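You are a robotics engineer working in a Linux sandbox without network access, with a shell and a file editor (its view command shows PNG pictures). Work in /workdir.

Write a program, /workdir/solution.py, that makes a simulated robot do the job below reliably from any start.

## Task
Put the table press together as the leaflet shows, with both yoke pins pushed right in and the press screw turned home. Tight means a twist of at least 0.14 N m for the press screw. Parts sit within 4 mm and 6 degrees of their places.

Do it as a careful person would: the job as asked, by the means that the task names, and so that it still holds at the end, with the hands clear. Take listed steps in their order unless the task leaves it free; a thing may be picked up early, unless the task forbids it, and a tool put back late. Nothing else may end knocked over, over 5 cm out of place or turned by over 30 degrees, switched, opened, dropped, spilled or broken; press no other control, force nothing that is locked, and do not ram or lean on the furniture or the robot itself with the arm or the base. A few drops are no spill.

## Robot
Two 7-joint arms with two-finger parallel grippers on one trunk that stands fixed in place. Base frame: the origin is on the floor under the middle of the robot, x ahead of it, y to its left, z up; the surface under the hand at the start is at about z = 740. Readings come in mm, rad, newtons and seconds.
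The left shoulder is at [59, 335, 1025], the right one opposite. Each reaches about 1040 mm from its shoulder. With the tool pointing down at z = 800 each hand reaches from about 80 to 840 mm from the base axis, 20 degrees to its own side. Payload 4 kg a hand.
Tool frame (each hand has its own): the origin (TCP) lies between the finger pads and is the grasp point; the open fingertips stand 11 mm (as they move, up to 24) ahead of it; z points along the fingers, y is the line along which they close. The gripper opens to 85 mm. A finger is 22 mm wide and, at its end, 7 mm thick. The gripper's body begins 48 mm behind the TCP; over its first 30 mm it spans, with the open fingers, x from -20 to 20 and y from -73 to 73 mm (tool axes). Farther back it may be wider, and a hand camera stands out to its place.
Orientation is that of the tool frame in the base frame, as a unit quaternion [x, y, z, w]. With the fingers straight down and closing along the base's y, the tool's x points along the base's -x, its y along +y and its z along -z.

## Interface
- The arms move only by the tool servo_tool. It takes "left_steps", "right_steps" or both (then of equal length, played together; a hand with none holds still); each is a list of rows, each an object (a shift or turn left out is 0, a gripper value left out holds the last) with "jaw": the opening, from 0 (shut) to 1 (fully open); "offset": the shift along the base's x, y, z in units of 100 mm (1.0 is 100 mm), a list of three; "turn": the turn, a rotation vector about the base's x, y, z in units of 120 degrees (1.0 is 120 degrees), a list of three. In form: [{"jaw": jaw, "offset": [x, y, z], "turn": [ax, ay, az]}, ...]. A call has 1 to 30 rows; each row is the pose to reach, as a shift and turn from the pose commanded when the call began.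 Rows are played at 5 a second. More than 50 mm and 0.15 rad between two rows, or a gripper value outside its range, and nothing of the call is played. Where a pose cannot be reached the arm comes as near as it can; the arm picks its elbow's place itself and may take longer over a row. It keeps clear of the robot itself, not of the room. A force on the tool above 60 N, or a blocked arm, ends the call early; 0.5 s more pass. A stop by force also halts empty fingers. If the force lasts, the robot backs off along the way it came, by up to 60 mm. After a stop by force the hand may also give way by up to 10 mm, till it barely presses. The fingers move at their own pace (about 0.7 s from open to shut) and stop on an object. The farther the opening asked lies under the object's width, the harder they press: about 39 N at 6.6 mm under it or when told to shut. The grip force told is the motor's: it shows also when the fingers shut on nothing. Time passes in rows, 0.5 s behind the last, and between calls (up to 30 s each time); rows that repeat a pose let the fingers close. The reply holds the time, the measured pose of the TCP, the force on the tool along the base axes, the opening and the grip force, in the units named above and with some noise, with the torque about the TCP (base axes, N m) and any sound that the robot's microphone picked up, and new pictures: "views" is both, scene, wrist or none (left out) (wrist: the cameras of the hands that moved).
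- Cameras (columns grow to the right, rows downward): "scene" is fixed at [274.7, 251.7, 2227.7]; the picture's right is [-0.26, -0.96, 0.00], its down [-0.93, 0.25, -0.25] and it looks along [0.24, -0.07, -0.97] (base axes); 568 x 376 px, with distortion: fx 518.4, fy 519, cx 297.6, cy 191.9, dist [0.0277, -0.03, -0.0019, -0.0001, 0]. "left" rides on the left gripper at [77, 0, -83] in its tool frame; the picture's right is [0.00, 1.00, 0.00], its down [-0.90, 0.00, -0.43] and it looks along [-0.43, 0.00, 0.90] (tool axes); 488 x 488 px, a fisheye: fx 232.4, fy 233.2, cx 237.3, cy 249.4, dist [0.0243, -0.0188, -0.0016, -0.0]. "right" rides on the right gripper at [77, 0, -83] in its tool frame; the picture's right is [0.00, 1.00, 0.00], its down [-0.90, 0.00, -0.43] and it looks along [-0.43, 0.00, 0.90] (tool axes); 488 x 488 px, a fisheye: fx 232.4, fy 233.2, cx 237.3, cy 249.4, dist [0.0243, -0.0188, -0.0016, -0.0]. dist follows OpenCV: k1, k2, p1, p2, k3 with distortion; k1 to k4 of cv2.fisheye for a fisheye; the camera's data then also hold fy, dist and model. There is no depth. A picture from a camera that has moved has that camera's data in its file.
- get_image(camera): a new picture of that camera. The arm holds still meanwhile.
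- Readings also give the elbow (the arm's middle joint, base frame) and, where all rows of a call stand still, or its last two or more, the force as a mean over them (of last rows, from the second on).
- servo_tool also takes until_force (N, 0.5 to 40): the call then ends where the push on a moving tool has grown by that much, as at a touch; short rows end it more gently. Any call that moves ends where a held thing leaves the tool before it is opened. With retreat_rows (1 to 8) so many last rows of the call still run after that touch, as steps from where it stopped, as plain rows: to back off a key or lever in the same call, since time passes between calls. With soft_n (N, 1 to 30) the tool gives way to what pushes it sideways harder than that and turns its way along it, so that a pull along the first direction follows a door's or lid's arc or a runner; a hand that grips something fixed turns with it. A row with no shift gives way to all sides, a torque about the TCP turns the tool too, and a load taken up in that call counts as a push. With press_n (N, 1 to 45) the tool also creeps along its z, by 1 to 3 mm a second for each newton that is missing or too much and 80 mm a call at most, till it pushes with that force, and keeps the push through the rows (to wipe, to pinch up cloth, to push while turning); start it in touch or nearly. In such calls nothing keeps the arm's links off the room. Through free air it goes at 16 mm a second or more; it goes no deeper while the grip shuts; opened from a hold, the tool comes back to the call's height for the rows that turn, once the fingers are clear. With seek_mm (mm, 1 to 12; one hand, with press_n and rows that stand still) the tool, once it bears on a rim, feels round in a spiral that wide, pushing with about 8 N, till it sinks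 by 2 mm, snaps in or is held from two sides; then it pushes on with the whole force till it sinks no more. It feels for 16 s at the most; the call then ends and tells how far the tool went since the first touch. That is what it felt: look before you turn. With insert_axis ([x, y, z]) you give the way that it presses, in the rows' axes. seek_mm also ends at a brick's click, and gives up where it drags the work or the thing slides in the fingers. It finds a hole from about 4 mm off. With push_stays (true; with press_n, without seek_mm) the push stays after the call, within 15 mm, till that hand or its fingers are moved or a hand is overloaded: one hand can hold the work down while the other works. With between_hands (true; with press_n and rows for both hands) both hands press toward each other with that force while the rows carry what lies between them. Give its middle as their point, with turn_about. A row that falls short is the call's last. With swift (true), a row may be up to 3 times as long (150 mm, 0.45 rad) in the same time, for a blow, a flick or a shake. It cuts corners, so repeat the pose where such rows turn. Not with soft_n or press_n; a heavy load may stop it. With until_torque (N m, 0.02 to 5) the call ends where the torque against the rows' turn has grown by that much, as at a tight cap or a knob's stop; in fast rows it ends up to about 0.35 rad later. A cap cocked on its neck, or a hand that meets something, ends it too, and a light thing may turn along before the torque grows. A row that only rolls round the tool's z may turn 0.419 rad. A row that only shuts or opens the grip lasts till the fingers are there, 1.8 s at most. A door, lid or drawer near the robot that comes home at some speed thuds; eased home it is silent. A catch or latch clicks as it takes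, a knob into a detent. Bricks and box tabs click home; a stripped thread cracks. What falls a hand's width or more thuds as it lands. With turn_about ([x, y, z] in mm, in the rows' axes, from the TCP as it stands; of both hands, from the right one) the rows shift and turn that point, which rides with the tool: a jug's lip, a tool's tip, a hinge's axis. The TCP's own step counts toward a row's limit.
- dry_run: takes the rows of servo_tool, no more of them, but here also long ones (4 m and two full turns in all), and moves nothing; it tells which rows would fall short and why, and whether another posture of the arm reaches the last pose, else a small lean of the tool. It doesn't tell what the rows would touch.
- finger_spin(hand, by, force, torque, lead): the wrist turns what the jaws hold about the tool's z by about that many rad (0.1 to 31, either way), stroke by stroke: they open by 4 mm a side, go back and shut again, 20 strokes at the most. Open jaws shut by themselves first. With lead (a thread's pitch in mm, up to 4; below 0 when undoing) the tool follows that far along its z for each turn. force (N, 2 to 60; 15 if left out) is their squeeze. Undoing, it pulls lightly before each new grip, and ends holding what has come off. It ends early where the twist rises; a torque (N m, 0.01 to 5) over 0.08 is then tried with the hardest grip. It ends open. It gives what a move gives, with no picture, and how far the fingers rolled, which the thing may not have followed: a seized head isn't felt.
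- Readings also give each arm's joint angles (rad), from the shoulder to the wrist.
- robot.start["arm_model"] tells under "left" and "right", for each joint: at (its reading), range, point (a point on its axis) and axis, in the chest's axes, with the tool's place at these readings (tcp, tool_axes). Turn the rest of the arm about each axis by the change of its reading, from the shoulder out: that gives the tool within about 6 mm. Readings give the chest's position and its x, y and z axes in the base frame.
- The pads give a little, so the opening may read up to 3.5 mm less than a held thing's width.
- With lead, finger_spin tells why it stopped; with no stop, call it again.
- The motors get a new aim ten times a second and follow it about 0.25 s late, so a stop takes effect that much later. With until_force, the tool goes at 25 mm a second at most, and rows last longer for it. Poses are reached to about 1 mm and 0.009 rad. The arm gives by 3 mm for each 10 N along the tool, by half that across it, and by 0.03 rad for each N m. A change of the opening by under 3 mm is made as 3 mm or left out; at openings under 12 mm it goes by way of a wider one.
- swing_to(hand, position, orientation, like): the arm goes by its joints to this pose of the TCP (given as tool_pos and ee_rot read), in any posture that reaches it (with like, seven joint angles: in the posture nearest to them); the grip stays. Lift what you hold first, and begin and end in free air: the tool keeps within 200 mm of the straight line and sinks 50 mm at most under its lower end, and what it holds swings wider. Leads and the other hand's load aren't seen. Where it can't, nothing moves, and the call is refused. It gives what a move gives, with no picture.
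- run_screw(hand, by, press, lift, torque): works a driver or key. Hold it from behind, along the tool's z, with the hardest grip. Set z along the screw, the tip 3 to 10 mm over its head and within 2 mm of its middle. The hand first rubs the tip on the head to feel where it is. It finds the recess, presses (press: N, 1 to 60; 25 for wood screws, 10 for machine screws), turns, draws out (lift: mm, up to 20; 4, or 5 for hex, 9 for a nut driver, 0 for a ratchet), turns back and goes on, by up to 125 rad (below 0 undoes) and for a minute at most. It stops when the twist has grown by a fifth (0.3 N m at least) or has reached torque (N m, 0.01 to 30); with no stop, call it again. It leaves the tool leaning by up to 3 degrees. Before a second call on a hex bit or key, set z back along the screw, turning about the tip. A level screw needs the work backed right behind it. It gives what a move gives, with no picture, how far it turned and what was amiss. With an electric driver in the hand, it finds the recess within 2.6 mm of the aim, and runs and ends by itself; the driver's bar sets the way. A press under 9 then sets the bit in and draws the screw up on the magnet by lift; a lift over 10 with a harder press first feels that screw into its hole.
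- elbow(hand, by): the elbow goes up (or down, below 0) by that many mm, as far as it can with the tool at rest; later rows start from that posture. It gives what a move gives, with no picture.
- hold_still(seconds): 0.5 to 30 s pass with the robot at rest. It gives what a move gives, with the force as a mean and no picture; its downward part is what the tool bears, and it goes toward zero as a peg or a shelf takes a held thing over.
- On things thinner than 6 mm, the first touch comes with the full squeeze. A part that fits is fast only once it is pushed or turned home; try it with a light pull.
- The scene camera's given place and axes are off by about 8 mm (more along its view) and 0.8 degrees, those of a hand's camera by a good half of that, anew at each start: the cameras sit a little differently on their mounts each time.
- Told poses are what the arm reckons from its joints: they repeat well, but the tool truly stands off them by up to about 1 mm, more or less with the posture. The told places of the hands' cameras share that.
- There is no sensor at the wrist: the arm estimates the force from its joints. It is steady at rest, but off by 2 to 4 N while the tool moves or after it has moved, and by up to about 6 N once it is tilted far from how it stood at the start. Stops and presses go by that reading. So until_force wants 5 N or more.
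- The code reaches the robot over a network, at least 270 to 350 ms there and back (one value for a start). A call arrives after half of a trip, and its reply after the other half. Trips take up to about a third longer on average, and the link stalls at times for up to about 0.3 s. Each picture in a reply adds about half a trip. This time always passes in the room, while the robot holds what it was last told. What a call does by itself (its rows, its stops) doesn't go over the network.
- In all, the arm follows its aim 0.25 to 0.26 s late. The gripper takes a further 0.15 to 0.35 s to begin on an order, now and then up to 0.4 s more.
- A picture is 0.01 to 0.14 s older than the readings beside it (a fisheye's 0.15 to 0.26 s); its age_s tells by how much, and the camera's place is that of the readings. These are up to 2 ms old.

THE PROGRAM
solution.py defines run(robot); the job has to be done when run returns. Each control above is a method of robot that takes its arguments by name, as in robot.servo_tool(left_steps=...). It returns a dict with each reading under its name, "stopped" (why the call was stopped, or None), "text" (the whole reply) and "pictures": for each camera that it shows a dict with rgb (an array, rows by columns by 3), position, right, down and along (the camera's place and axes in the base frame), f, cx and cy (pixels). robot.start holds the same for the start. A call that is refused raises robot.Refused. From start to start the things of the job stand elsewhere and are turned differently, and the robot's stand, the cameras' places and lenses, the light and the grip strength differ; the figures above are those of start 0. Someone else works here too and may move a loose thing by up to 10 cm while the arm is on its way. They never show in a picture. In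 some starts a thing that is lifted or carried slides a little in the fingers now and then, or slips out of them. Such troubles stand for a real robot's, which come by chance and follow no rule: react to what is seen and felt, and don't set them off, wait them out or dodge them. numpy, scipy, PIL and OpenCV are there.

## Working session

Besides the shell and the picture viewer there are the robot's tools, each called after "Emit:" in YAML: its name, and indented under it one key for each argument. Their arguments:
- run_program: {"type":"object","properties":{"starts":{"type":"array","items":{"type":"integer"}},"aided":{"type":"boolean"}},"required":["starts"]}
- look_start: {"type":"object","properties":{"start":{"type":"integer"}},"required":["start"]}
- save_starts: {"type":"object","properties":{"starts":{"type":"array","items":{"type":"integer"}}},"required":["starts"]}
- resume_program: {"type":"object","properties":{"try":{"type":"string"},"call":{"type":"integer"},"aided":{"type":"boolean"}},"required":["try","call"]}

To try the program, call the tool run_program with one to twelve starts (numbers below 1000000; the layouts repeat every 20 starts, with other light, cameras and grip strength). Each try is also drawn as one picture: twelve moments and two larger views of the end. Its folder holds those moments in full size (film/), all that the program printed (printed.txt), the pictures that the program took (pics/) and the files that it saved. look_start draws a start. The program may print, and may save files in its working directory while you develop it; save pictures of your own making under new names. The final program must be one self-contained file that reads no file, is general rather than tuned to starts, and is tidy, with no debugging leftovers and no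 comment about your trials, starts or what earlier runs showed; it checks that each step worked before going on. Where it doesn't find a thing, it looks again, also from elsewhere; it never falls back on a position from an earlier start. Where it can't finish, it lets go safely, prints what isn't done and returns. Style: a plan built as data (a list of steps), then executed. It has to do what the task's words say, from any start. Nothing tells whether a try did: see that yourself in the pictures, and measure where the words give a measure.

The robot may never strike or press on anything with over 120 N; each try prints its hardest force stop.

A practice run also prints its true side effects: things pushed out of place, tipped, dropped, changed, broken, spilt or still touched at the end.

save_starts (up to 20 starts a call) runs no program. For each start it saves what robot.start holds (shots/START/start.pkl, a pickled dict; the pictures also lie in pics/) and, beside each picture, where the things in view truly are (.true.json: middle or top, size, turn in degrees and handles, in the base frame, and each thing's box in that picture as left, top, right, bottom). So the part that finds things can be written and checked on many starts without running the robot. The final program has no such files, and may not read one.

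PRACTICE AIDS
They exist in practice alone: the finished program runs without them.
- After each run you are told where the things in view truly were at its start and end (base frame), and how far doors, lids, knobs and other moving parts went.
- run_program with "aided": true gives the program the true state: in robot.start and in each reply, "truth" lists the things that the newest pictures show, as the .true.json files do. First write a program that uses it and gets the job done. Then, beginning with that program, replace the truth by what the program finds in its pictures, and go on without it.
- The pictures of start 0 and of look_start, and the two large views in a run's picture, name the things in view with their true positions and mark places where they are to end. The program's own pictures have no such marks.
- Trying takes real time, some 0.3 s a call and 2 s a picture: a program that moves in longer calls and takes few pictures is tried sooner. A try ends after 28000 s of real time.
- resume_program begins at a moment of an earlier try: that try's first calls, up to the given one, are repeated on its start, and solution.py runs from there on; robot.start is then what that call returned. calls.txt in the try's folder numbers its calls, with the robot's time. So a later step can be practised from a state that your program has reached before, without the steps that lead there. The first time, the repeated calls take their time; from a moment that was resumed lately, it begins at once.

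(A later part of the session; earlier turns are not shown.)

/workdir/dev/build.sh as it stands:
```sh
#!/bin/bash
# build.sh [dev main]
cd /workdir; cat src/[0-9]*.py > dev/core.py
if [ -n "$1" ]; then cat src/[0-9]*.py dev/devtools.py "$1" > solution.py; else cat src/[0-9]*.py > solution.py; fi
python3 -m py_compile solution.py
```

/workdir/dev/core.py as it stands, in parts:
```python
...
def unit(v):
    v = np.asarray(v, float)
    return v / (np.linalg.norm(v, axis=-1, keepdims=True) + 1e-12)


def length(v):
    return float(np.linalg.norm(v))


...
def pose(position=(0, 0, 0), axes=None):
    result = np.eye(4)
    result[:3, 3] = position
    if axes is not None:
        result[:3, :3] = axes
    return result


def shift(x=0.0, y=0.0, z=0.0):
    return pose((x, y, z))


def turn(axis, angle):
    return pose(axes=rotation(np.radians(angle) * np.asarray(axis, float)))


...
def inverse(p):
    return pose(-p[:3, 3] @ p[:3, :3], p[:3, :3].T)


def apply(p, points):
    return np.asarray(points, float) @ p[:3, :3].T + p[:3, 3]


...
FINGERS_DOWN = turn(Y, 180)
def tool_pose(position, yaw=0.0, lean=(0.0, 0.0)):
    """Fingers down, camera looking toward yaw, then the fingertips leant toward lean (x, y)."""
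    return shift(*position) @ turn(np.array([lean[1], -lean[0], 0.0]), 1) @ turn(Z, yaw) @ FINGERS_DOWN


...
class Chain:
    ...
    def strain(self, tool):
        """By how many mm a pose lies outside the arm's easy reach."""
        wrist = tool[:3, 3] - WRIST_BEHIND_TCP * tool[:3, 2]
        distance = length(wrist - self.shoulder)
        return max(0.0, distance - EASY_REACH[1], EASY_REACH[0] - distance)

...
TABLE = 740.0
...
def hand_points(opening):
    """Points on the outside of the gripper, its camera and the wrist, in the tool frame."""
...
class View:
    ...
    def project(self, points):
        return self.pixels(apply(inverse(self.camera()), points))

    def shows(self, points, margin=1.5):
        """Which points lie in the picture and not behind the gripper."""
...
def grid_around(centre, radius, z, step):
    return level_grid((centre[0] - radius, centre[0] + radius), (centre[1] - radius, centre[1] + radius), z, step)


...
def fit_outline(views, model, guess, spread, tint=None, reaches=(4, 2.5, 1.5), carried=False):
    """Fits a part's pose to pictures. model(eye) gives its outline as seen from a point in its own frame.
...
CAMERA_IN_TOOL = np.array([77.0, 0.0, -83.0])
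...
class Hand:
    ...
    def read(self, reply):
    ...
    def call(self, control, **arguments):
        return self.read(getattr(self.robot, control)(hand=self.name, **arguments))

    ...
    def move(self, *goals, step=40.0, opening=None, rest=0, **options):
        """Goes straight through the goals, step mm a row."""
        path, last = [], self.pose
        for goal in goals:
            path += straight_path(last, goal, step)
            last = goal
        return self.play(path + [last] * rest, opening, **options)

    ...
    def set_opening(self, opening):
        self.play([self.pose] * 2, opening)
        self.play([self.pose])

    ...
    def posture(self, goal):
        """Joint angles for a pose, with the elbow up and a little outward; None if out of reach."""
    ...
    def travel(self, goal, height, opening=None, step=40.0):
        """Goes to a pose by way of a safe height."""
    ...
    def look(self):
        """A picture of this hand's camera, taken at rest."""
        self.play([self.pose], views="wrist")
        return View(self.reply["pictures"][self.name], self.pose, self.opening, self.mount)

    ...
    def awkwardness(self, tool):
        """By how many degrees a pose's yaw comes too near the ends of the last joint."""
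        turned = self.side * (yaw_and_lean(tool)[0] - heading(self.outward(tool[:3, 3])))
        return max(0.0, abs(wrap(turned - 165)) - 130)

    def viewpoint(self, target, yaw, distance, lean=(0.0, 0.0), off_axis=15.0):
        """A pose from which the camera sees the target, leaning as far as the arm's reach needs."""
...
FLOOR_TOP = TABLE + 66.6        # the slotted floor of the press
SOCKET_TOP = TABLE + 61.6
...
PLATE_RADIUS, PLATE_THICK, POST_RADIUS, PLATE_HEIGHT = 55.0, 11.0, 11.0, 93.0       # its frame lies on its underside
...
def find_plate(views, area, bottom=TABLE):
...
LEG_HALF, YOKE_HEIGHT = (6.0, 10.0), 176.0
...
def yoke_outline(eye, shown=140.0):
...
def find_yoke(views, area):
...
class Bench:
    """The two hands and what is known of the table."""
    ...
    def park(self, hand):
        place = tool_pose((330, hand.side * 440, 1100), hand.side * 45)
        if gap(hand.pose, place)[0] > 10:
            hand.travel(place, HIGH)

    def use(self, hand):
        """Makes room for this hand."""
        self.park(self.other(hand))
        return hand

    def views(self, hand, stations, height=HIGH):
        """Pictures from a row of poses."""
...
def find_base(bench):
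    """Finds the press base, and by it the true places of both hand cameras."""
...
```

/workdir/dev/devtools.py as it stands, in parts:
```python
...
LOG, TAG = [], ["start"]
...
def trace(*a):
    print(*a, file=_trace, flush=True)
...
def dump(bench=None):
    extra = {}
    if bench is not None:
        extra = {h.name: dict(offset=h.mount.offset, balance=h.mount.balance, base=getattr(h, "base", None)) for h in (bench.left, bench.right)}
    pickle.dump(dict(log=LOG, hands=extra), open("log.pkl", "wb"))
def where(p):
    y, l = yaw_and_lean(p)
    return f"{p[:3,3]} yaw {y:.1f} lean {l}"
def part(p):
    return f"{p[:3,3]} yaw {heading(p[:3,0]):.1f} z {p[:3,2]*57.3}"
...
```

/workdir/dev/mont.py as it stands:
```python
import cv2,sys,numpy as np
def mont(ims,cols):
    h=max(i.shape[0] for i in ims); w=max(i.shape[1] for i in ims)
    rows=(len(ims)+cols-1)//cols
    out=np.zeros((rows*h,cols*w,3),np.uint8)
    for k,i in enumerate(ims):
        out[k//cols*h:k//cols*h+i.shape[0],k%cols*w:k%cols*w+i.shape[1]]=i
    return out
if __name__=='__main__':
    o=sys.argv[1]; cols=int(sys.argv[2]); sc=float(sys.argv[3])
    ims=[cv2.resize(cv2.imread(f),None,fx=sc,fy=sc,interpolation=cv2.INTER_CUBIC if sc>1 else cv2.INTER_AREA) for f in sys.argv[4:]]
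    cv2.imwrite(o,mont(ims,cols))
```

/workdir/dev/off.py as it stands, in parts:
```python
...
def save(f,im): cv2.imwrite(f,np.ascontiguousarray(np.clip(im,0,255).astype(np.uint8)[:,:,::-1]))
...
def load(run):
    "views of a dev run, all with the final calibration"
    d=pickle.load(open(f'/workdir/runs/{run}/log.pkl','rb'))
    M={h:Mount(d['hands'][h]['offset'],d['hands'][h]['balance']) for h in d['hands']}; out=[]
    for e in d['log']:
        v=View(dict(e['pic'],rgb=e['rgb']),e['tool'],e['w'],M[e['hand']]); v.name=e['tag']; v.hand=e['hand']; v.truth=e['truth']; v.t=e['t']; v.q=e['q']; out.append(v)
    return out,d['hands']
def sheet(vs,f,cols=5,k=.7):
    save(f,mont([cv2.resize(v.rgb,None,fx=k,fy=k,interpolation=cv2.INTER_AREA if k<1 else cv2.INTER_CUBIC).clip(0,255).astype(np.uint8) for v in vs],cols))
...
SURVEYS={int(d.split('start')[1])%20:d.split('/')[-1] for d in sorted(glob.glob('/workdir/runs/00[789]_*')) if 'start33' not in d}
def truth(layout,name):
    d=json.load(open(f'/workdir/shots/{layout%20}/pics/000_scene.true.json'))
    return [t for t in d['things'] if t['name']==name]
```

View /workdir/v/a.png

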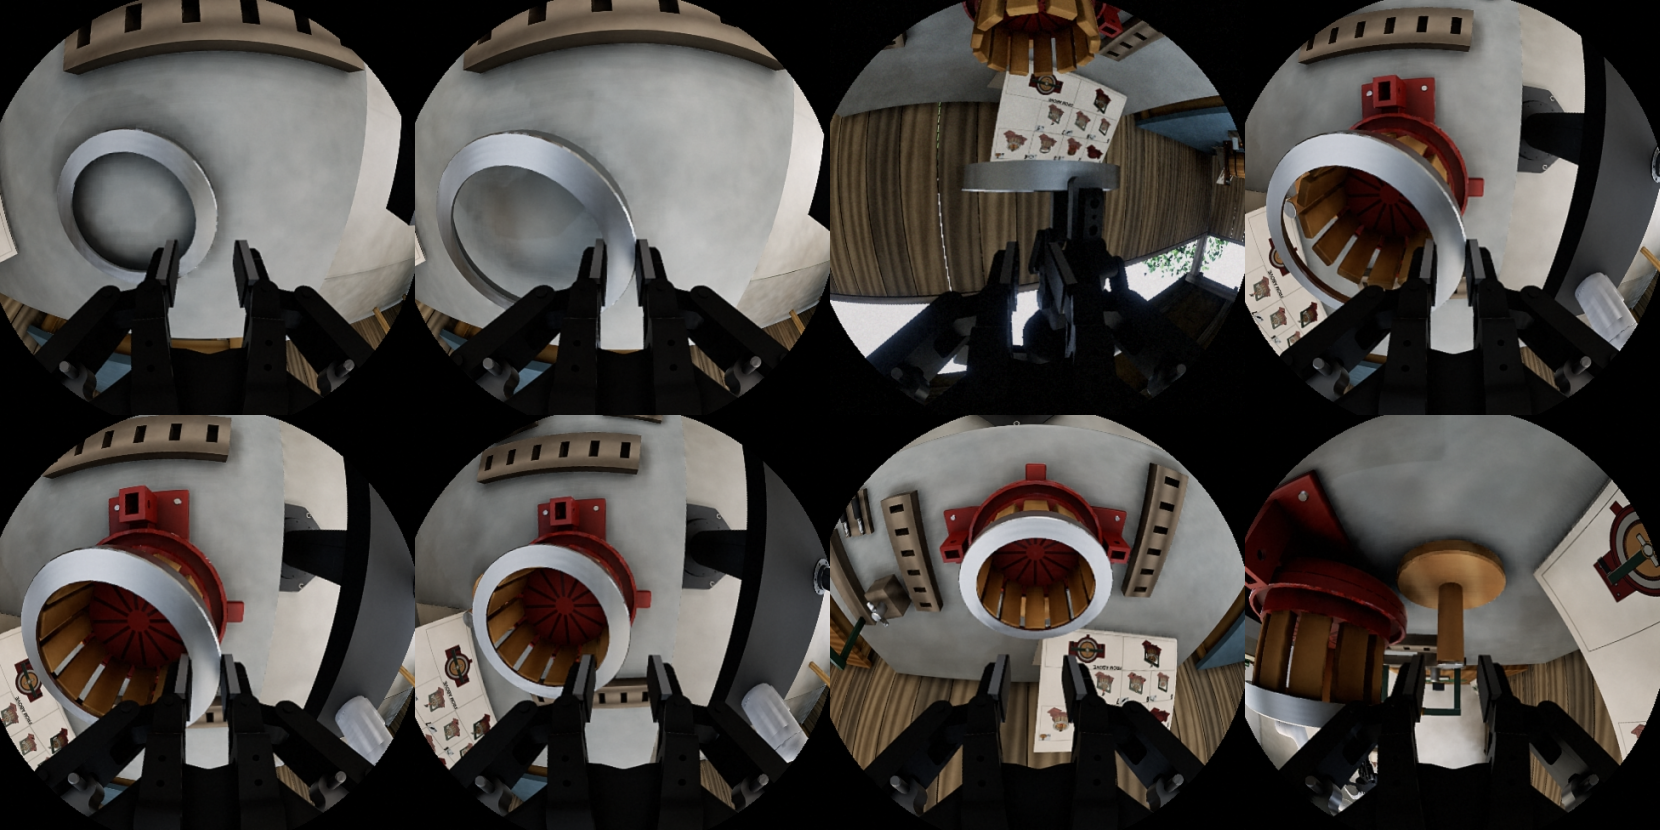

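View /workdir/runs/013_start25/film.png

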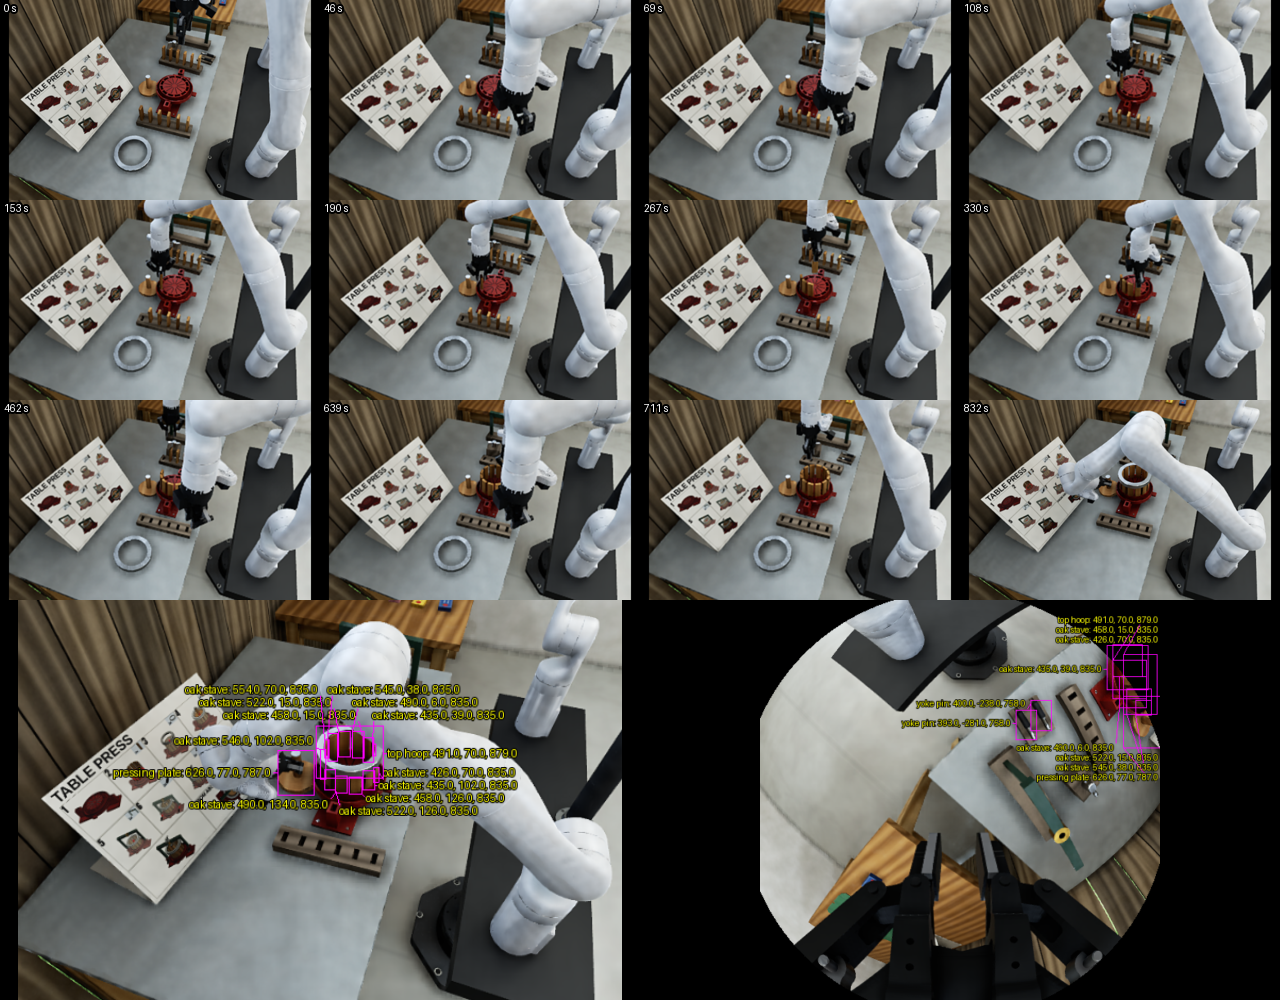

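```bash
cd /workdir; cat > dev/m_yoke.py <<'E'

def run(robot):
    bench = Bench(robot)
    L, R = bench.left, bench.right
    try:
        find_base(bench)
        b = bench.base[:3, 3]
        TAG[0] = "survey"
        rv = bench.views(R, [R.viewpoint(np.array([b[0] + dx, b[1] + dy, TABLE]), -90, 400, off_axis=20) for dx, dy in ((-40, -230), (220, -230), (220, -430), (-40, -430))])
        yoke = find_yoke(rv, ((250, 860), (-600, b[1] - 150)))[1].pose
        bench.use(L)
        vs = bench.views(L, [L.viewpoint(np.array([b[0] + dx, b[1] + dy, TABLE]), 90, 380, off_axis=20) for dx, dy in ((200, 100), (200, 420), (-40, 420))])
        plate = find_plate(vs, ((200, 940), (-100, 820)))[1].pose
        trace(part(yoke), part(plate))
        hold = shift(z=PLATE_HEIGHT - 2) @ turn(Z, 90) @ FINGERS_DOWN
        TAG[0] = "plate pre"
        L.travel(shift(z=50) @ plate @ hold, 1000, opening=42)
        f = fit_outline([L.look()], plate_outline, plate, (3, 3, 0, 0, 0, 0)); trace("refit", f.share, f.count, part(f.pose)); plate = f.pose
        r = L.move(shift(z=28) @ plate @ hold, plate @ hold, step=10, until_force=8)
        L.set_opening(0); L.call("hold_still", seconds=1); f0, m0 = L.force, L.moment
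        trace("grip", r, L.opening, L.force)
        held = inverse(L.pose) @ plate
        out = unit(plate[:3, 3] * (1, 1, 0) - b * (1, 1, 0))
        L.move(shift(z=6) @ L.pose, shift(*(out * 20 + 10 * Z)) @ L.pose, step=6); L.call("hold_still", seconds=1)
        trace("lifted", L.opening, L.force - f0, L.moment - m0)
        seat = pose(L.base[:3, 3])
        L.travel(shift(z=100) @ seat @ inverse(held), 1020)
        TAG[0] = "plate hover"
        f = fit_outline([L.look()], plate_outline, held, (2, 2, 2, 2, 2, 0), carried=True); trace("inhand", f.share, f.count, part(L.pose @ f.pose), part(L.pose @ held))
        L.move(shift(z=10) @ seat @ inverse(held), step=20)
        r = L.move(shift(z=-5) @ seat @ inverse(held), step=2.5, until_force=8)
        trace("down", str(r)[:40], part(L.pose @ held), L.force)
        L.set_opening(40); L.move(shift(z=50) @ L.pose)
        f = fit_outline([L.look()], plate_outline, seat, (3, 3, 4, 3, 3, 0)); trace("seated", f.share, f.count, part(f.pose), part(seat))
        # yoke
        bench.use(R)
        if yoke[0, 1] < 0: yoke = yoke @ turn(Z, 180)          # y of the yoke points away from the robot
        hold = shift(z=-1) @ turn(Z, -90) @ turn(Y, 25) @ FINGERS_DOWN
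        for s in (90, -90):
            for t in (25, -25):
                hh = shift(z=-1) @ turn(Z, s) @ turn(Y, t) @ FINGERS_DOWN
                cam = apply(yoke @ hh, CAMERA_IN_TOOL)
                trace(s, t, where(yoke @ hh), "cam", cam, R.chain.strain(yoke @ hh), R.awkwardness(yoke @ hh))
                if (yoke @ hh)[0, 2] > 0 and cam[2] > 1010: hold = hh
        TAG[0] = "yoke pre"
        R.travel(shift(z=50) @ yoke @ hold, 1030, opening=54)
        f = fit_outline([R.look()], yoke_outline, yoke, (3, 3, 1, 0.3, 1, 2), greenness); trace("refit", f.share, f.count, part(f.pose)); yoke = f.pose
        r = R.move(shift(z=28) @ yoke @ hold, yoke @ hold, step=10, until_force=8)
        R.set_opening(0); R.call("hold_still", seconds=1); f0, m0 = R.force, R.moment
        trace("grip", r, R.opening, R.force, R.reply["right_grasp_force"])
        held = inverse(R.pose) @ yoke
        TAG[0] = "yoke gripped"; R.look()
        r = R.move(shift(z=50) @ R.pose, step=8); R.call("hold_still", seconds=1)
        trace("lifted", r, R.opening, R.force - f0, R.moment - m0)
        TAG[0] = "yoke lifted"
        f = fit_outline([R.look()], lambda e: yoke_outline(e, 170), held, (1, 2, 2, 3, 1, 3), greenness, carried=True); trace("inhand", f.share, f.count, part(R.pose @ f.pose), part(R.pose @ held))
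        seat = pose(R.base[:3, 3] * (1, 1, 0) + (SOCKET_TOP + YOKE_HEIGHT) * Z, R.base[:3, :3])
        trace("goal", where(seat @ inverse(held)), [R.chain.strain(shift(z=z) @ seat @ inverse(held)) for z in (0, 50, 110)])
        R.travel(shift(z=30) @ seat @ inverse(held), 1095)
        TAG[0] = "yoke hover"
        f = fit_outline([R.look()], lambda e: yoke_outline(e, 170), held, (1, 2, 2, 3, 1, 3), greenness, carried=True); trace("inhand", f.share, f.count, part(R.pose @ f.pose), part(R.pose @ held))
        LOG[-1]["truth"] = R.pose @ f.pose
        TAG[0] = "yoke side"
        for yaw, tilt, d in ((90, -45, 150), (180, -50, 150)):
            L.travel(L.viewpoint(b + (0, 116, 15), yaw, d + 60, tilt * turn(Z, yaw)[:2, 0]), 1000); L.look()
        bench.park(L)
        held = f.pose
        def peck(dx, dy):
            R.move(shift(z=seat[2, 3] + 5 - (R.pose @ held)[2, 3]) @ R.pose, shift(dx, dy, 5) @ seat @ inverse(held))
            R.move(shift(dx, dy, -10) @ seat @ inverse(held), step=2.5, until_force=6)
            return float(round((R.pose @ held)[2, 3] - seat[2, 3], 1))
        R.move(shift(z=5) @ seat @ inverse(held), step=2.5, until_force=6)
        for d in (0, 1, -1, 2, -2, 3, -3):
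            trace("peck", d, peck(d, 0), peck(0, d))
        peck(0, 0)
        r = R.move(shift(z=-45) @ seat @ inverse(held), step=2.5, until_force=10, soft_n=3)
        trace("down", str(r)[:40], part(R.pose @ held), R.force)
        TAG[0] = "yoke in"; R.look()
        R.set_opening(54); R.move(shift(z=50) @ R.pose); R.look()
        TAG[0] = "holes"
        bench.use(L)
        for s in (1, -1):
            L.travel(L.viewpoint(b + (-13, s * 116, -18), 180, 130, (45, 0)), 1030); L.look()
    except Exception:
        traceback.print_exc()
    dump(bench)
E
dev/build.sh dev/m_yoke.py; cat > /tmp/s.py <<'E'
import sys; sys.path.insert(0,'/workdir/dev')
from off import *
class Rb: pass
r=Rb(); r.start=pickle.load(open('shots/5/start.pkl','rb'))
B=Bench(r); L,R=B.left,B.right
b=np.array([490,70,FLOOR_TOP])
for yaw, tilt, d in ((90, -45, 150), (180, -50, 150)):
    p=L.viewpoint(b + (0, 116, 15), yaw, d + 60, tilt * turn(Z, yaw)[:2, 0]); print(p[:3,3],p[:3,2],apply(p,CAMERA_IN_TOOL),apply(p,hand_points(40)).min(0),L.posture(p))
for s in (1,-1):
    p=L.viewpoint(b + (-13, s * 116, -18), 180, 130, (45, 0)); print(p[:3,3],p[:3,2],apply(p,CAMERA_IN_TOOL),apply(p,hand_points(40)).min(0),L.posture(p))
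p=tool_pose((0,0,0),0); print(apply(p,CAMERA_IN_TOOL))
E
python3 /tmp/s.py
```

```text
[490.   286.76 890.33] [-0.   -0.71 -0.71] [ 490.    291.   1003.47] [420.   263.08 866.65] [-0.84  0.82 -0.73  1.75 -0.31  0.95  2.02]
[408.93 174.04 911.93] [ 0.51  0.11 -0.85] [ 432.21  163.04 1022.18] [205.11  95.62 884.18] [ 0.89  0.22  0.13  2.33  1.04  0.49 -1.68]
[420.77 181.48 811.18] [ 0.38  0.13 -0.92] [460.6  168.42 916.36] [259.15  97.99 782.7 ] [ 0.78  0.51  0.16  2.3   1.2   0.28 -1.81]
[416.24 -46.   788.05] [ 0.71  0.   -0.71] [412.   -46.   901.18] [ 154.9  -116.    764.36] [ 1.43  0.85  0.3   2.03  1.55  0.51 -2.73]
[-77.   0.  83.]
```

```bash
cd /workdir; python3 - <<'E'
s=open('dev/m_yoke.py').read()
s=s.replace("for yaw, tilt, d in ((90, -45, 150), (180, -50, 150)):","for yaw, tilt, d in ((-90, 50, 150), (0, 50, 150)):")
s=s.replace("L.travel(L.viewpoint(b + (0, 116, 15), yaw, d + 60, tilt * turn(Z, yaw)[:2, 0]), 1000); L.look()","p = L.viewpoint(b + (0, 116, 10), yaw, d + 60, tilt * turn(Z, yaw)[:2, 0]); L.travel(shift(-30, 70, 30) @ p, 950, opening=20); L.move(p); L.look(); L.move(shift(-30, 70, 30) @ p)")
s=s.replace("L.travel(L.viewpoint(b + (-13, s * 116, -18), 180, 130, (45, 0)), 1030); L.look()","h = bench.use(L if s > 0 else R); h.travel(h.viewpoint(b + (-13, s * 116, -18), 0, 180, (50, 0)), 1030, opening=20); h.look()")
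s=s.replace("""        bench.use(L)
        for s in (1, -1):""","        for s in (1, -1):")
open('dev/m_yoke.py','w').write(s)
E
dev/build.sh dev/m_yoke.py; cat > /tmp/s.py <<'E'
import sys; sys.path.insert(0,'/workdir/dev')
from off import *
class Rb: pass
r=Rb(); r.start=pickle.load(open('shots/5/start.pkl','rb'))
B=Bench(r); L,R=B.left,B.right
b=np.array([490,70,FLOOR_TOP])
for yaw, tilt, d in ((-90, 50, 150), (0, 50, 150)):
    p=L.viewpoint(b + (0, 116, 10), yaw, d + 60, tilt * turn(Z, yaw)[:2, 0]); print(p[:3,3],p[:3,2],apply(p,CAMERA_IN_TOOL),apply(p,hand_points(40)).min(0),L.posture(p))
for s,h in ((1,L),(-1,R)):
    p=h.viewpoint(b + (-13, s * 116, -18), 0, 180, (50, 0)); print(p[:3,3],p[:3,2],apply(p,CAMERA_IN_TOOL),apply(p,hand_points(40)).min(0),h.posture(p))
    for tilt in (20,30,40,50,60):
      for yaw in (0,180):
        p=tool_pose(b+(-45,s*116,-18),yaw,(tilt,0)); q=h.posture(p); print('  ',tilt,yaw,h.chain.strain(p),q)
E
python3 /tmp/s.py
```

```text
[490.   263.25 910.98] [ 0.   -0.77 -0.64] [490.   376.32 905.35] [420.   238.95 886.59] [-0.47  0.68 -0.14  1.78 -0.78  1.19 -0.73]
[440.24 175.43 927.45] [ 0.57  0.08 -0.82] [329.68 170.53 951.36] [219.18  98.67 900.47] [-0.06  0.37 -0.98  2.28  1.38  0.82  1.21]
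[456.22 175.25 881.52] [ 0.52  0.11 -0.85] [347.5  168.58 912.4 ] [251.9   96.61 853.7 ] [ 0.05  0.5  -0.82  2.25  1.45  0.81  1.17]
   20 0 0.0 [ 0.01  0.67 -0.64  2.27  1.65  0.54  1.1 ]
   20 180 0.0 [ 0.75  0.58  0.37  2.3   1.19 -0.05 -1.66]
   30 0 26.46506193712696 [ 0.18  0.69 -0.51  2.42  2.14  0.68  0.52]
   30 180 26.465061937126848 [ 0.3   0.65 -0.34  2.43 -0.92 -0.59  0.41]
   40 0 64.62389186462053 None
   40 180 64.62389186462048 None
   50 0 90.14528977579886 None
   50 180 90.1452897757988 None
   60 0 97.32321280937634 None
   60 180 97.32321280937634 None
[426.94 -46.   870.31] [ 0.77  0.   -0.64] [313.86 -46.   864.67] [ 148.43 -116.    845.92] [ 0.77  0.66 -0.5   2.29  1.78  1.09  0.4 ]
   20 0 0.0 [ 0.38  0.75 -0.6   2.    1.32  0.66  1.19]
   20 180 0.0 [ 0.81  0.65  0.03  2.02  0.81  0.32 -1.55]
   30 0 0.0 [ 0.51  0.76 -0.53  2.12  1.67  0.74  0.75]
   30 180 0.0 [ 1.14  0.69  0.35  2.14  1.57  0.19 -2.44]
   40 0 0.0 [ 0.7   0.79 -0.4   2.21  1.9   0.88  0.4 ]
   40 180 0.0 None
   50 0 0.0 [ 0.84  0.89 -0.34  2.27  2.    1.11  0.15]
   50 180 0.0 None
   60 0 0.0 [ 1.    1.02 -0.24  2.29  2.02  1.3  -0.05]
   60 180 0.0 None
```

Emit:
run_program:
  starts: [25]

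```text
start 25: the program ran to its end; ended at 281 s after 125 calls; force stops 0; side effects: none; picture: runs/014_start25/film.png
truly, at the start (base frame, mm): oak stave middle [369.0, 266.0, 796.0], turned -88.0 degrees; oak stave middle [411.0, 267.0, 796.0], turned -88.0 degrees; oak stave middle [453.0, 269.0, 796.0], turned -88.0 degrees; oak stave middle [495.0, 271.0, 796.0], turned -88.0 degrees; oak stave middle [537.0, 273.0, 796.0], turned -88.0 degrees; oak stave middle [579.0, 274.0, 796.0], turned -88.0 degrees; oak stave middle [417.0, -141.0, 796.0], turned -95.0 degrees; oak stave middle [459.0, -145.0, 796.0], turned -95.0 degrees; oak stave middle [501.0, -148.0, 796.0], turned -95.0 degrees; oak stave middle [543.0, -152.0, 796.0], turned -95.0 degrees; oak stave middle [585.0, -155.0, 796.0], turned -95.0 degrees; oak stave middle [626.0, -159.0, 796.0], turned -95.0 degrees; yoke pin middle [400.0, -238.0, 758.0], turned -99.0 degrees; yoke pin middle [393.0, -281.0, 758.0], turned -99.0 degrees; top hoop middle [552.0, 440.0, 749.0], turned 160.0 degrees; pressing plate middle [626.0, 77.0, 787.0], turned 104.0 degrees
truly, at the end (base frame, mm): oak stave middle [369.0, 266.0, 796.0], turned -88.0 degrees; oak stave middle [411.0, 267.0, 796.0], turned -88.0 degrees; oak stave middle [453.0, 269.0, 796.0], turned -88.0 degrees; oak stave middle [495.0, 271.0, 796.0], turned -88.0 degrees; oak stave middle [537.0, 273.0, 796.0], turned -88.0 degrees; oak stave middle [579.0, 274.0, 796.0], turned -88.0 degrees; oak stave middle [417.0, -141.0, 796.0], turned -95.0 degrees; oak stave middle [459.0, -145.0, 796.0], turned -95.0 degrees; oak stave middle [501.0, -148.0, 796.0], turned -95.0 degrees; oak stave middle [543.0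, -152.0, 796.0], turned -95.0 degrees; oak stave middle [585.0, -155.0, 796.0], turned -95.0 degrees; oak stave middle [626.0, -159.0, 796.0], turned -95.0 degrees; yoke pin middle [400.0, -238.0, 758.0], turned -99.0 degrees; yoke pin middle [393.0, -281.0, 758.0], turned -99.0 degrees; top hoop middle [552.0, 440.0, 749.0], turned 160.0 degrees; pressing plate middle [491.0, 70.0, 854.0], turned 104.0 degrees
```

```bash
cd /workdir; cat runs/014_start25/trace.txt runs/014_start25/printed.txt | grep -v "look#.* start "; cat > /tmp/s.py <<'E'
import sys; sys.path.insert(0,'/workdir/dev')
from off import *
vs,H=load('014_start25')
vs=[v for v in vs if v.name not in('start','survey')]
print([(i,v.name) for i,v in enumerate(vs)])
sheet(vs[1:],'v/a.png',cols=4,k=.85)
E
python3 /tmp/s.py
```

```text
   look#9 survey right t=69
   look#10 survey right t=73
   look#11 survey right t=76
   look#12 survey right t=80
   look#13 survey left t=88
   look#14 survey left t=92
   look#15 survey left t=96
[ 538.86 -383.02  922.95] yaw 84.8 z [ 0.48 -0.31 57.3 ] [626.15  76.04 740.  ] yaw 0.0 z [ 0.   0.  57.3]
   look#16 plate pre left t=101
refit 0.5818181818181818 64 [626.4   76.98 740.  ] yaw 0.0 z [ 0.   0.  57.3]
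grip None 23.5 [ 1.2 -2.   4.4]
lifted 23.5 [-0.6  0.6 -6.6] [-0.13 -0.03  0.  ]
   look#17 plate hover left t=116
inhand 0.7469879518072289 62 [490.01  69.98 908.56] yaw 0.0 z [ 0.07 -1.15 57.29] [489.8   70.08 906.9 ] yaw -0.0 z [-0.  -0.  57.3]
down stopped in row 6 (left hand): the force  [490.    70.38 806.7 ] yaw -0.0 z [-0.  -0.  57.3] [ 0.9 -1.3  3.3]
   look#18 plate hover left t=126
seated 0.8363636363636363 92 [490.33  70.31 807.91] yaw 0.0 z [ 0.02 -0.67 57.3 ] [489.69  70.07 806.6 ] yaw 0.0 z [ 0.   0.  57.3]
90 25 [ 538.85 -383.02  921.95] yaw -5.1 lean [-25.38   2.54] cam [ 505.19 -380.48 1030.02] 0.0 36.220319355190014
90 -25 [ 538.85 -383.02  921.95] yaw -5.2 lean [24.42 -1.95] cam [ 434.78 -373.82  965.56] 0.0 36.101955044999386
-90 25 [ 538.85 -383.02  921.95] yaw 174.8 lean [24.42 -1.95] cam [ 574.32 -386.73 1029.41] 0.0 0.0
-90 -25 [ 538.85 -383.02  921.95] yaw 174.9 lean [-25.38   2.54] cam [ 643.64 -392.68  963.7 ] 0.0 0.0
   look#19 yoke pre right t=137
refit 0.9692307692307692 63 [ 538.8  -381.76  923.09] yaw -94.5 z [ 0.46 -0.26 57.3 ]
grip None 22.1 [-1.3 -2.1  0. ] 42.7
   look#20 yoke gripped right t=146
lifted None 22.1 [ 0.1  1.5 -6.2] [-0.03 -0.08 -0.13]
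   look#21 yoke lifted right t=151
inhand 1.0 49 [ 538.72 -381.07  972.52] yaw -95.1 z [ 0.43 -0.4  57.3 ] [ 538.9  -381.56  972.69] yaw -94.6 z [ 0.34 -0.39 57.3 ]
goal [488.17  70.57 977.11] yaw -90.6 lean [ 0.43 25.21] [0.0, 0.0, 0.0]
   look#22 yoke hover right t=158
inhand 0.8775510204081632 43 [ 487.5    71.05 1006.21] yaw -1.1 z [ 0.16 -0.01 57.3 ] [ 488.46   69.99 1007.19] yaw -0.5 z [ 0.13  0.22 57.3 ]
   look#23 yoke side left t=170
   look#24 yoke side left t=196
peck 0 -9.7 -9.6
peck 1 -9.3 -1.5
peck -1 -10.4 -10.2
peck 2 1.3 1.5
peck -2 -10.0 -9.7
peck 3 1.6 1.5
peck -3 -10.2 -0.3
down stopped in row 13 (right hand): the forc [488.49  70.24 947.31] yaw -0.5 z [-0.22 -0.09 57.3 ] [-1.  -0.6 -0.8]
   look#25 yoke in right t=257
   look#26 yoke in right t=262
   look#27 holes left t=272
   look#28 holes right t=281
[(0, 'plate pre'), (1, 'plate hover'), (2, 'plate hover'), (3, 'yoke pre'), (4, 'yoke gripped'), (5, 'yoke lifted'), (6, 'yoke hover'), (7, 'yoke side'), (8, 'yoke side'), (9, 'yoke in'), (10, 'yoke in'), (11, 'holes'), (12, 'holes')]
```

View /workdir/v/a.png

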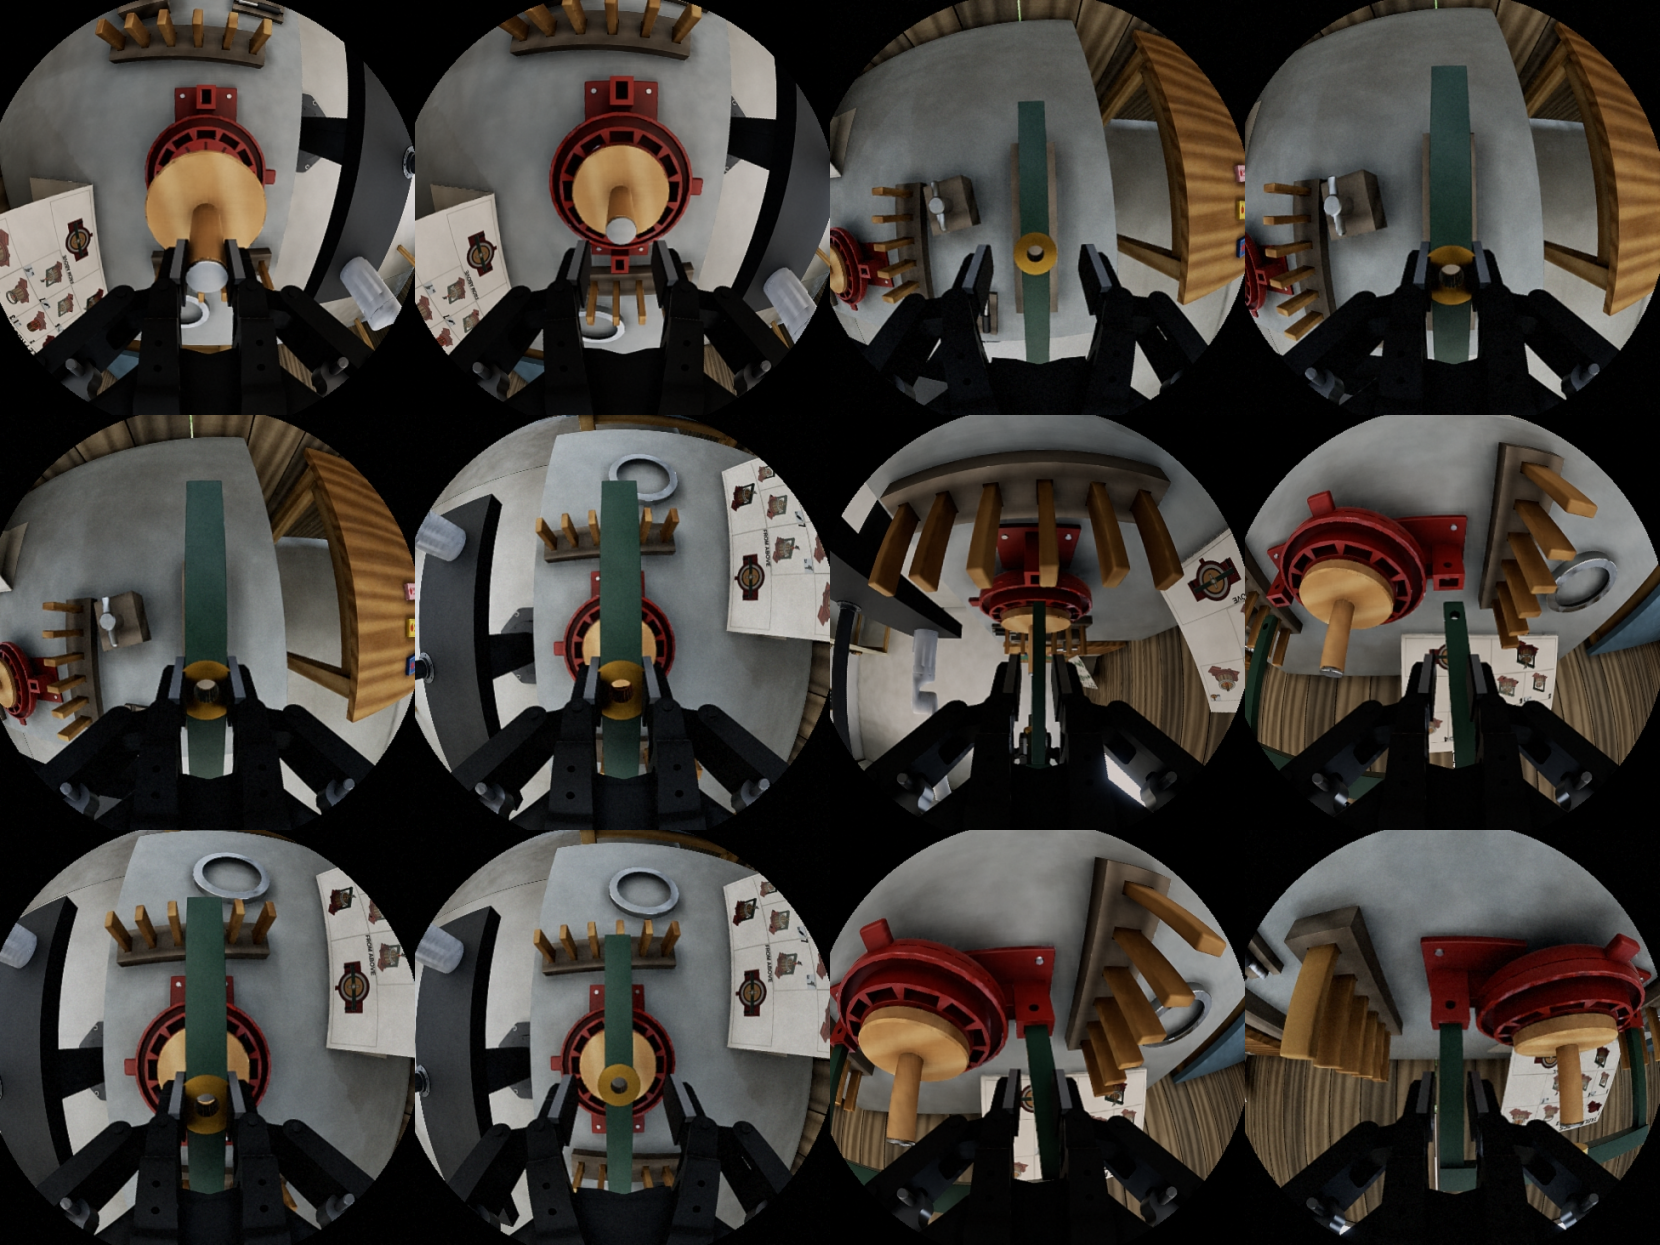

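```bash
cd /workdir; cat > /tmp/s.py <<'E'
import sys; sys.path.insert(0,'/workdir/dev')
from off import *
vs,H=load('014_start25')
ims=[]
for v,s in ((vs[27],1),(vs[28],-1),(vs[24],1)):
    base=H[v.hand]['base']
    y,z=np.meshgrid(np.arange(30,-30,-.125),np.arange(25,-55,-.125))
    x=-12.6 if v is not vs[24] else -6-1.5
    if v is vs[24]: z=z+30
    g=apply(base,np.stack([np.full(y.shape,x),y+s*116,z],-1))
    uv=v.project(g).astype(np.float32); im=cv2.remap(v.rgb,uv[...,0],uv[...,1],cv2.INTER_CUBIC)
    im=(255*(im.clip(0)/140)**.6).clip(0,255).astype(np.uint8)
    for zz in range(750,870,10):
        r=int((z[0,0]-(zz-FLOOR_TOP))*8); cv2.line(im,(0,r),(40,r),(0,255,0),1); cv2.putText(im,str(zz),(42,r+4),0,.4,(0,255,0)); cv2.circle(im,(240,r),2,(0,255,0),-1)
    ims.append(im)
save('v/a.png',np.hstack(ims))
E
python3 /tmp/s.py
```

```text
(no output)
```

View /workdir/v/a.png

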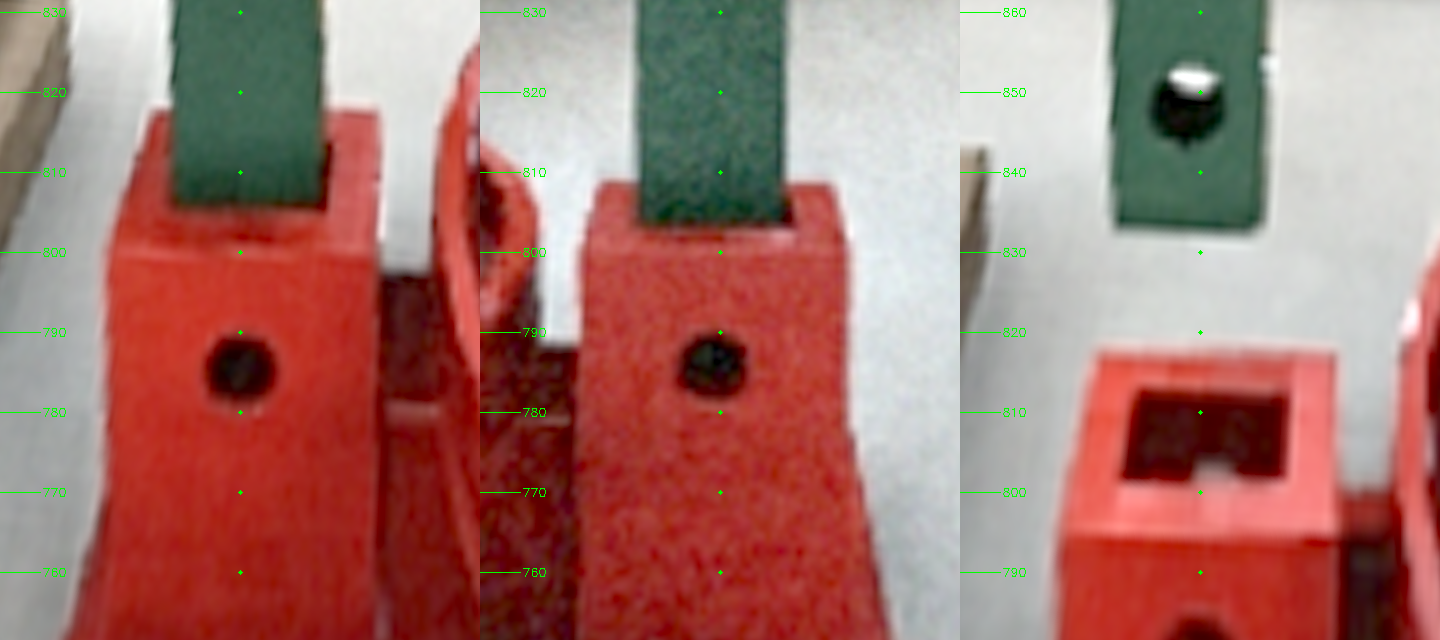

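```bash
cd /workdir; cat > /tmp/s.py <<'E'
import sys; sys.path.insert(0,'/workdir/dev')
from off import *
ims=[]
for L in sorted(SURVEYS):
    vs,H=load(SURVEYS[L]); rv=[v for v in vs if v.name=='survey' and v.hand=='right']
    P=truth(L,'yoke pin'); c=np.mean([p['middle'] for p in P],0)
    print(L,H['right']['base'][:2,3].round(),[(p['middle'][:2],p.get('turn') or p.get('turn_deg') or [p[k] for k in p if 'turn' in k]) for p in P])
    v=min([v for v in rv if v.shows(c)],key=lambda v:length(v.eye-c),default=None)
    if v is None: continue
    g=grid_around(c,70,758,.5); uv=v.project(g).astype(np.float32); im=cv2.remap(v.rgb,uv[...,0],uv[...,1],cv2.INTER_CUBIC)*v.mount.balance
    im=(255*(im.clip(0)/255)**.7).clip(0,255).astype(np.uint8)[::-1][:280,:280].copy(); cv2.putText(im,str(L),(4,16),0,.6,(255,255,0),2); ims.append(im)
save('v/a.png',mont(ims,6))
E
python3 /tmp/s.py
```

```text
Traceback (most recent call last):
  File "/tmp/s.py", line 6, in <module>
    P=truth(L,'yoke pin'); c=np.mean([p['middle'] for p in P],0)
                                      ~^^^^^^^^^^
KeyError: 'middle'
```

View /workdir/v/a.png

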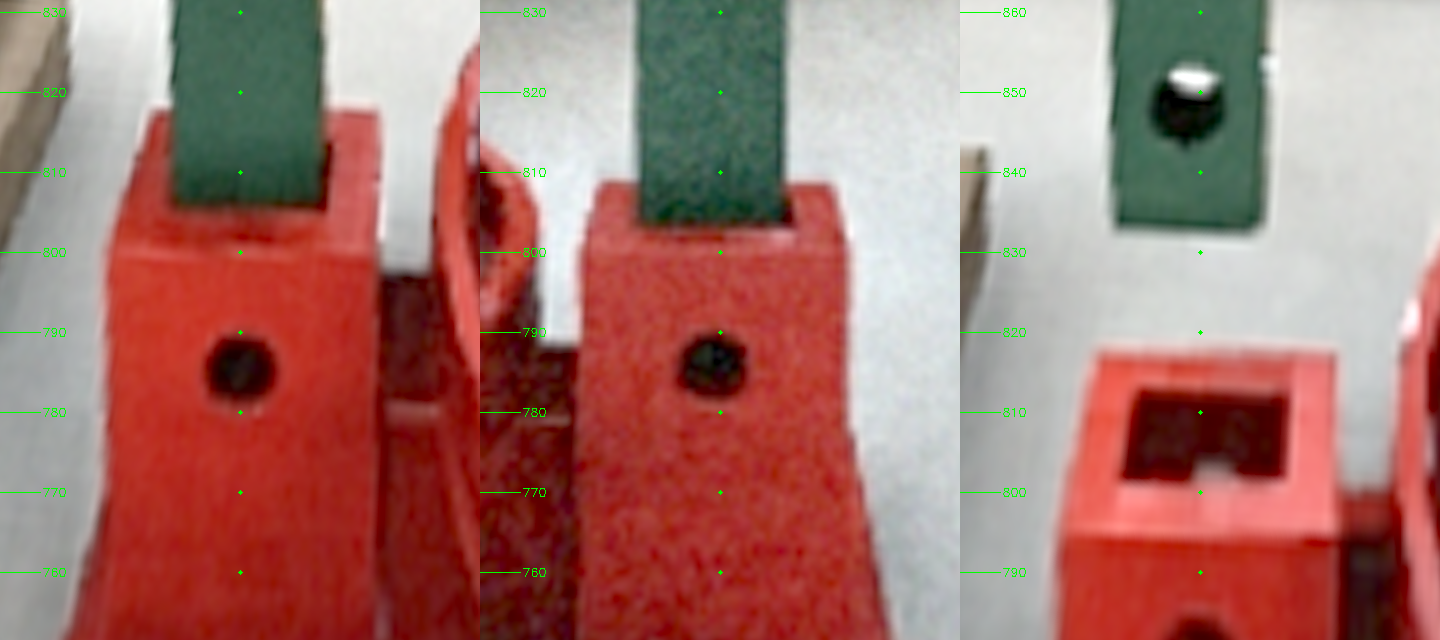

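```bash
cd /workdir; python3 -c "
import sys; sys.path.insert(0,'dev')
from off import *
print(truth(5,'yoke pin')[0])"
```

```text
{'name': 'yoke pin', 'centre': [400.0, -238.0, 758.0], 'size': [16.0, 16.0, 72.0], 'yaw': -99.0, 'tilt': 90, 'foot_top_z': [750.0, 766.0], 'box': [375, 140, 393, 157]}
```

```bash
cd /workdir; sed -i "s/p\['middle'\] for/p['centre'] for/; s/print(L,H.*/print(L,H['right']['base'][:2,3].round(),[(*map(int,p['centre'][:2]),int(p['yaw']+90)) for p in P])/" /tmp/s.py; python3 /tmp/s.py
```

```text
0 [591. 120.] [(556, -182, -5), (551, -226, -5)]
1 [490. 171.] [(423, -137, 1), (424, -181, 1)]
2 [441.  71.] [(401, -228, 0), (401, -272, 0)]
3 [591. 169.] [(540, -126, 3), (542, -170, 3)]
4 [489. 220.] [(459, -87, 8), (465, -131, 8)]
5 [488.  70.] [(400, -238, -9), (393, -281, -9)]
6 [489. 220.] [(467, -92, -20), (451, -133, -20)]
7 [589. 169.] [(535, -148, -27), (515, -187, -27)]
8 [540.  21.] [(463, -259, -22), (447, -300, -22)]
9 [440.  71.] [(366, -228, -25), (348, -268, -25)]
10 [440. 119.] [(341, -170, 9), (347, -213, 9)]
11 [490. 169.] [(478, -119, -13), (468, -161, -13)]
12 [590.  72.] [(555, -232, -10), (547, -276, -10)]
14 [590.  70.] [(567, -230, 1), (568, -274, 1)]
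15 [541. 120.] [(500, -178, 31), (523, -215, 31)]
16 [490. 120.] [(444, -177, -17), (431, -219, -17)]
17 [440.  70.] [(421, -224, -10), (414, -268, -10)]
18 [439. 121.] [(415, -203, -23), (398, -244, -23)]
19 [490. 169.] [(442, -121, -9), (435, -164, -9)]
```

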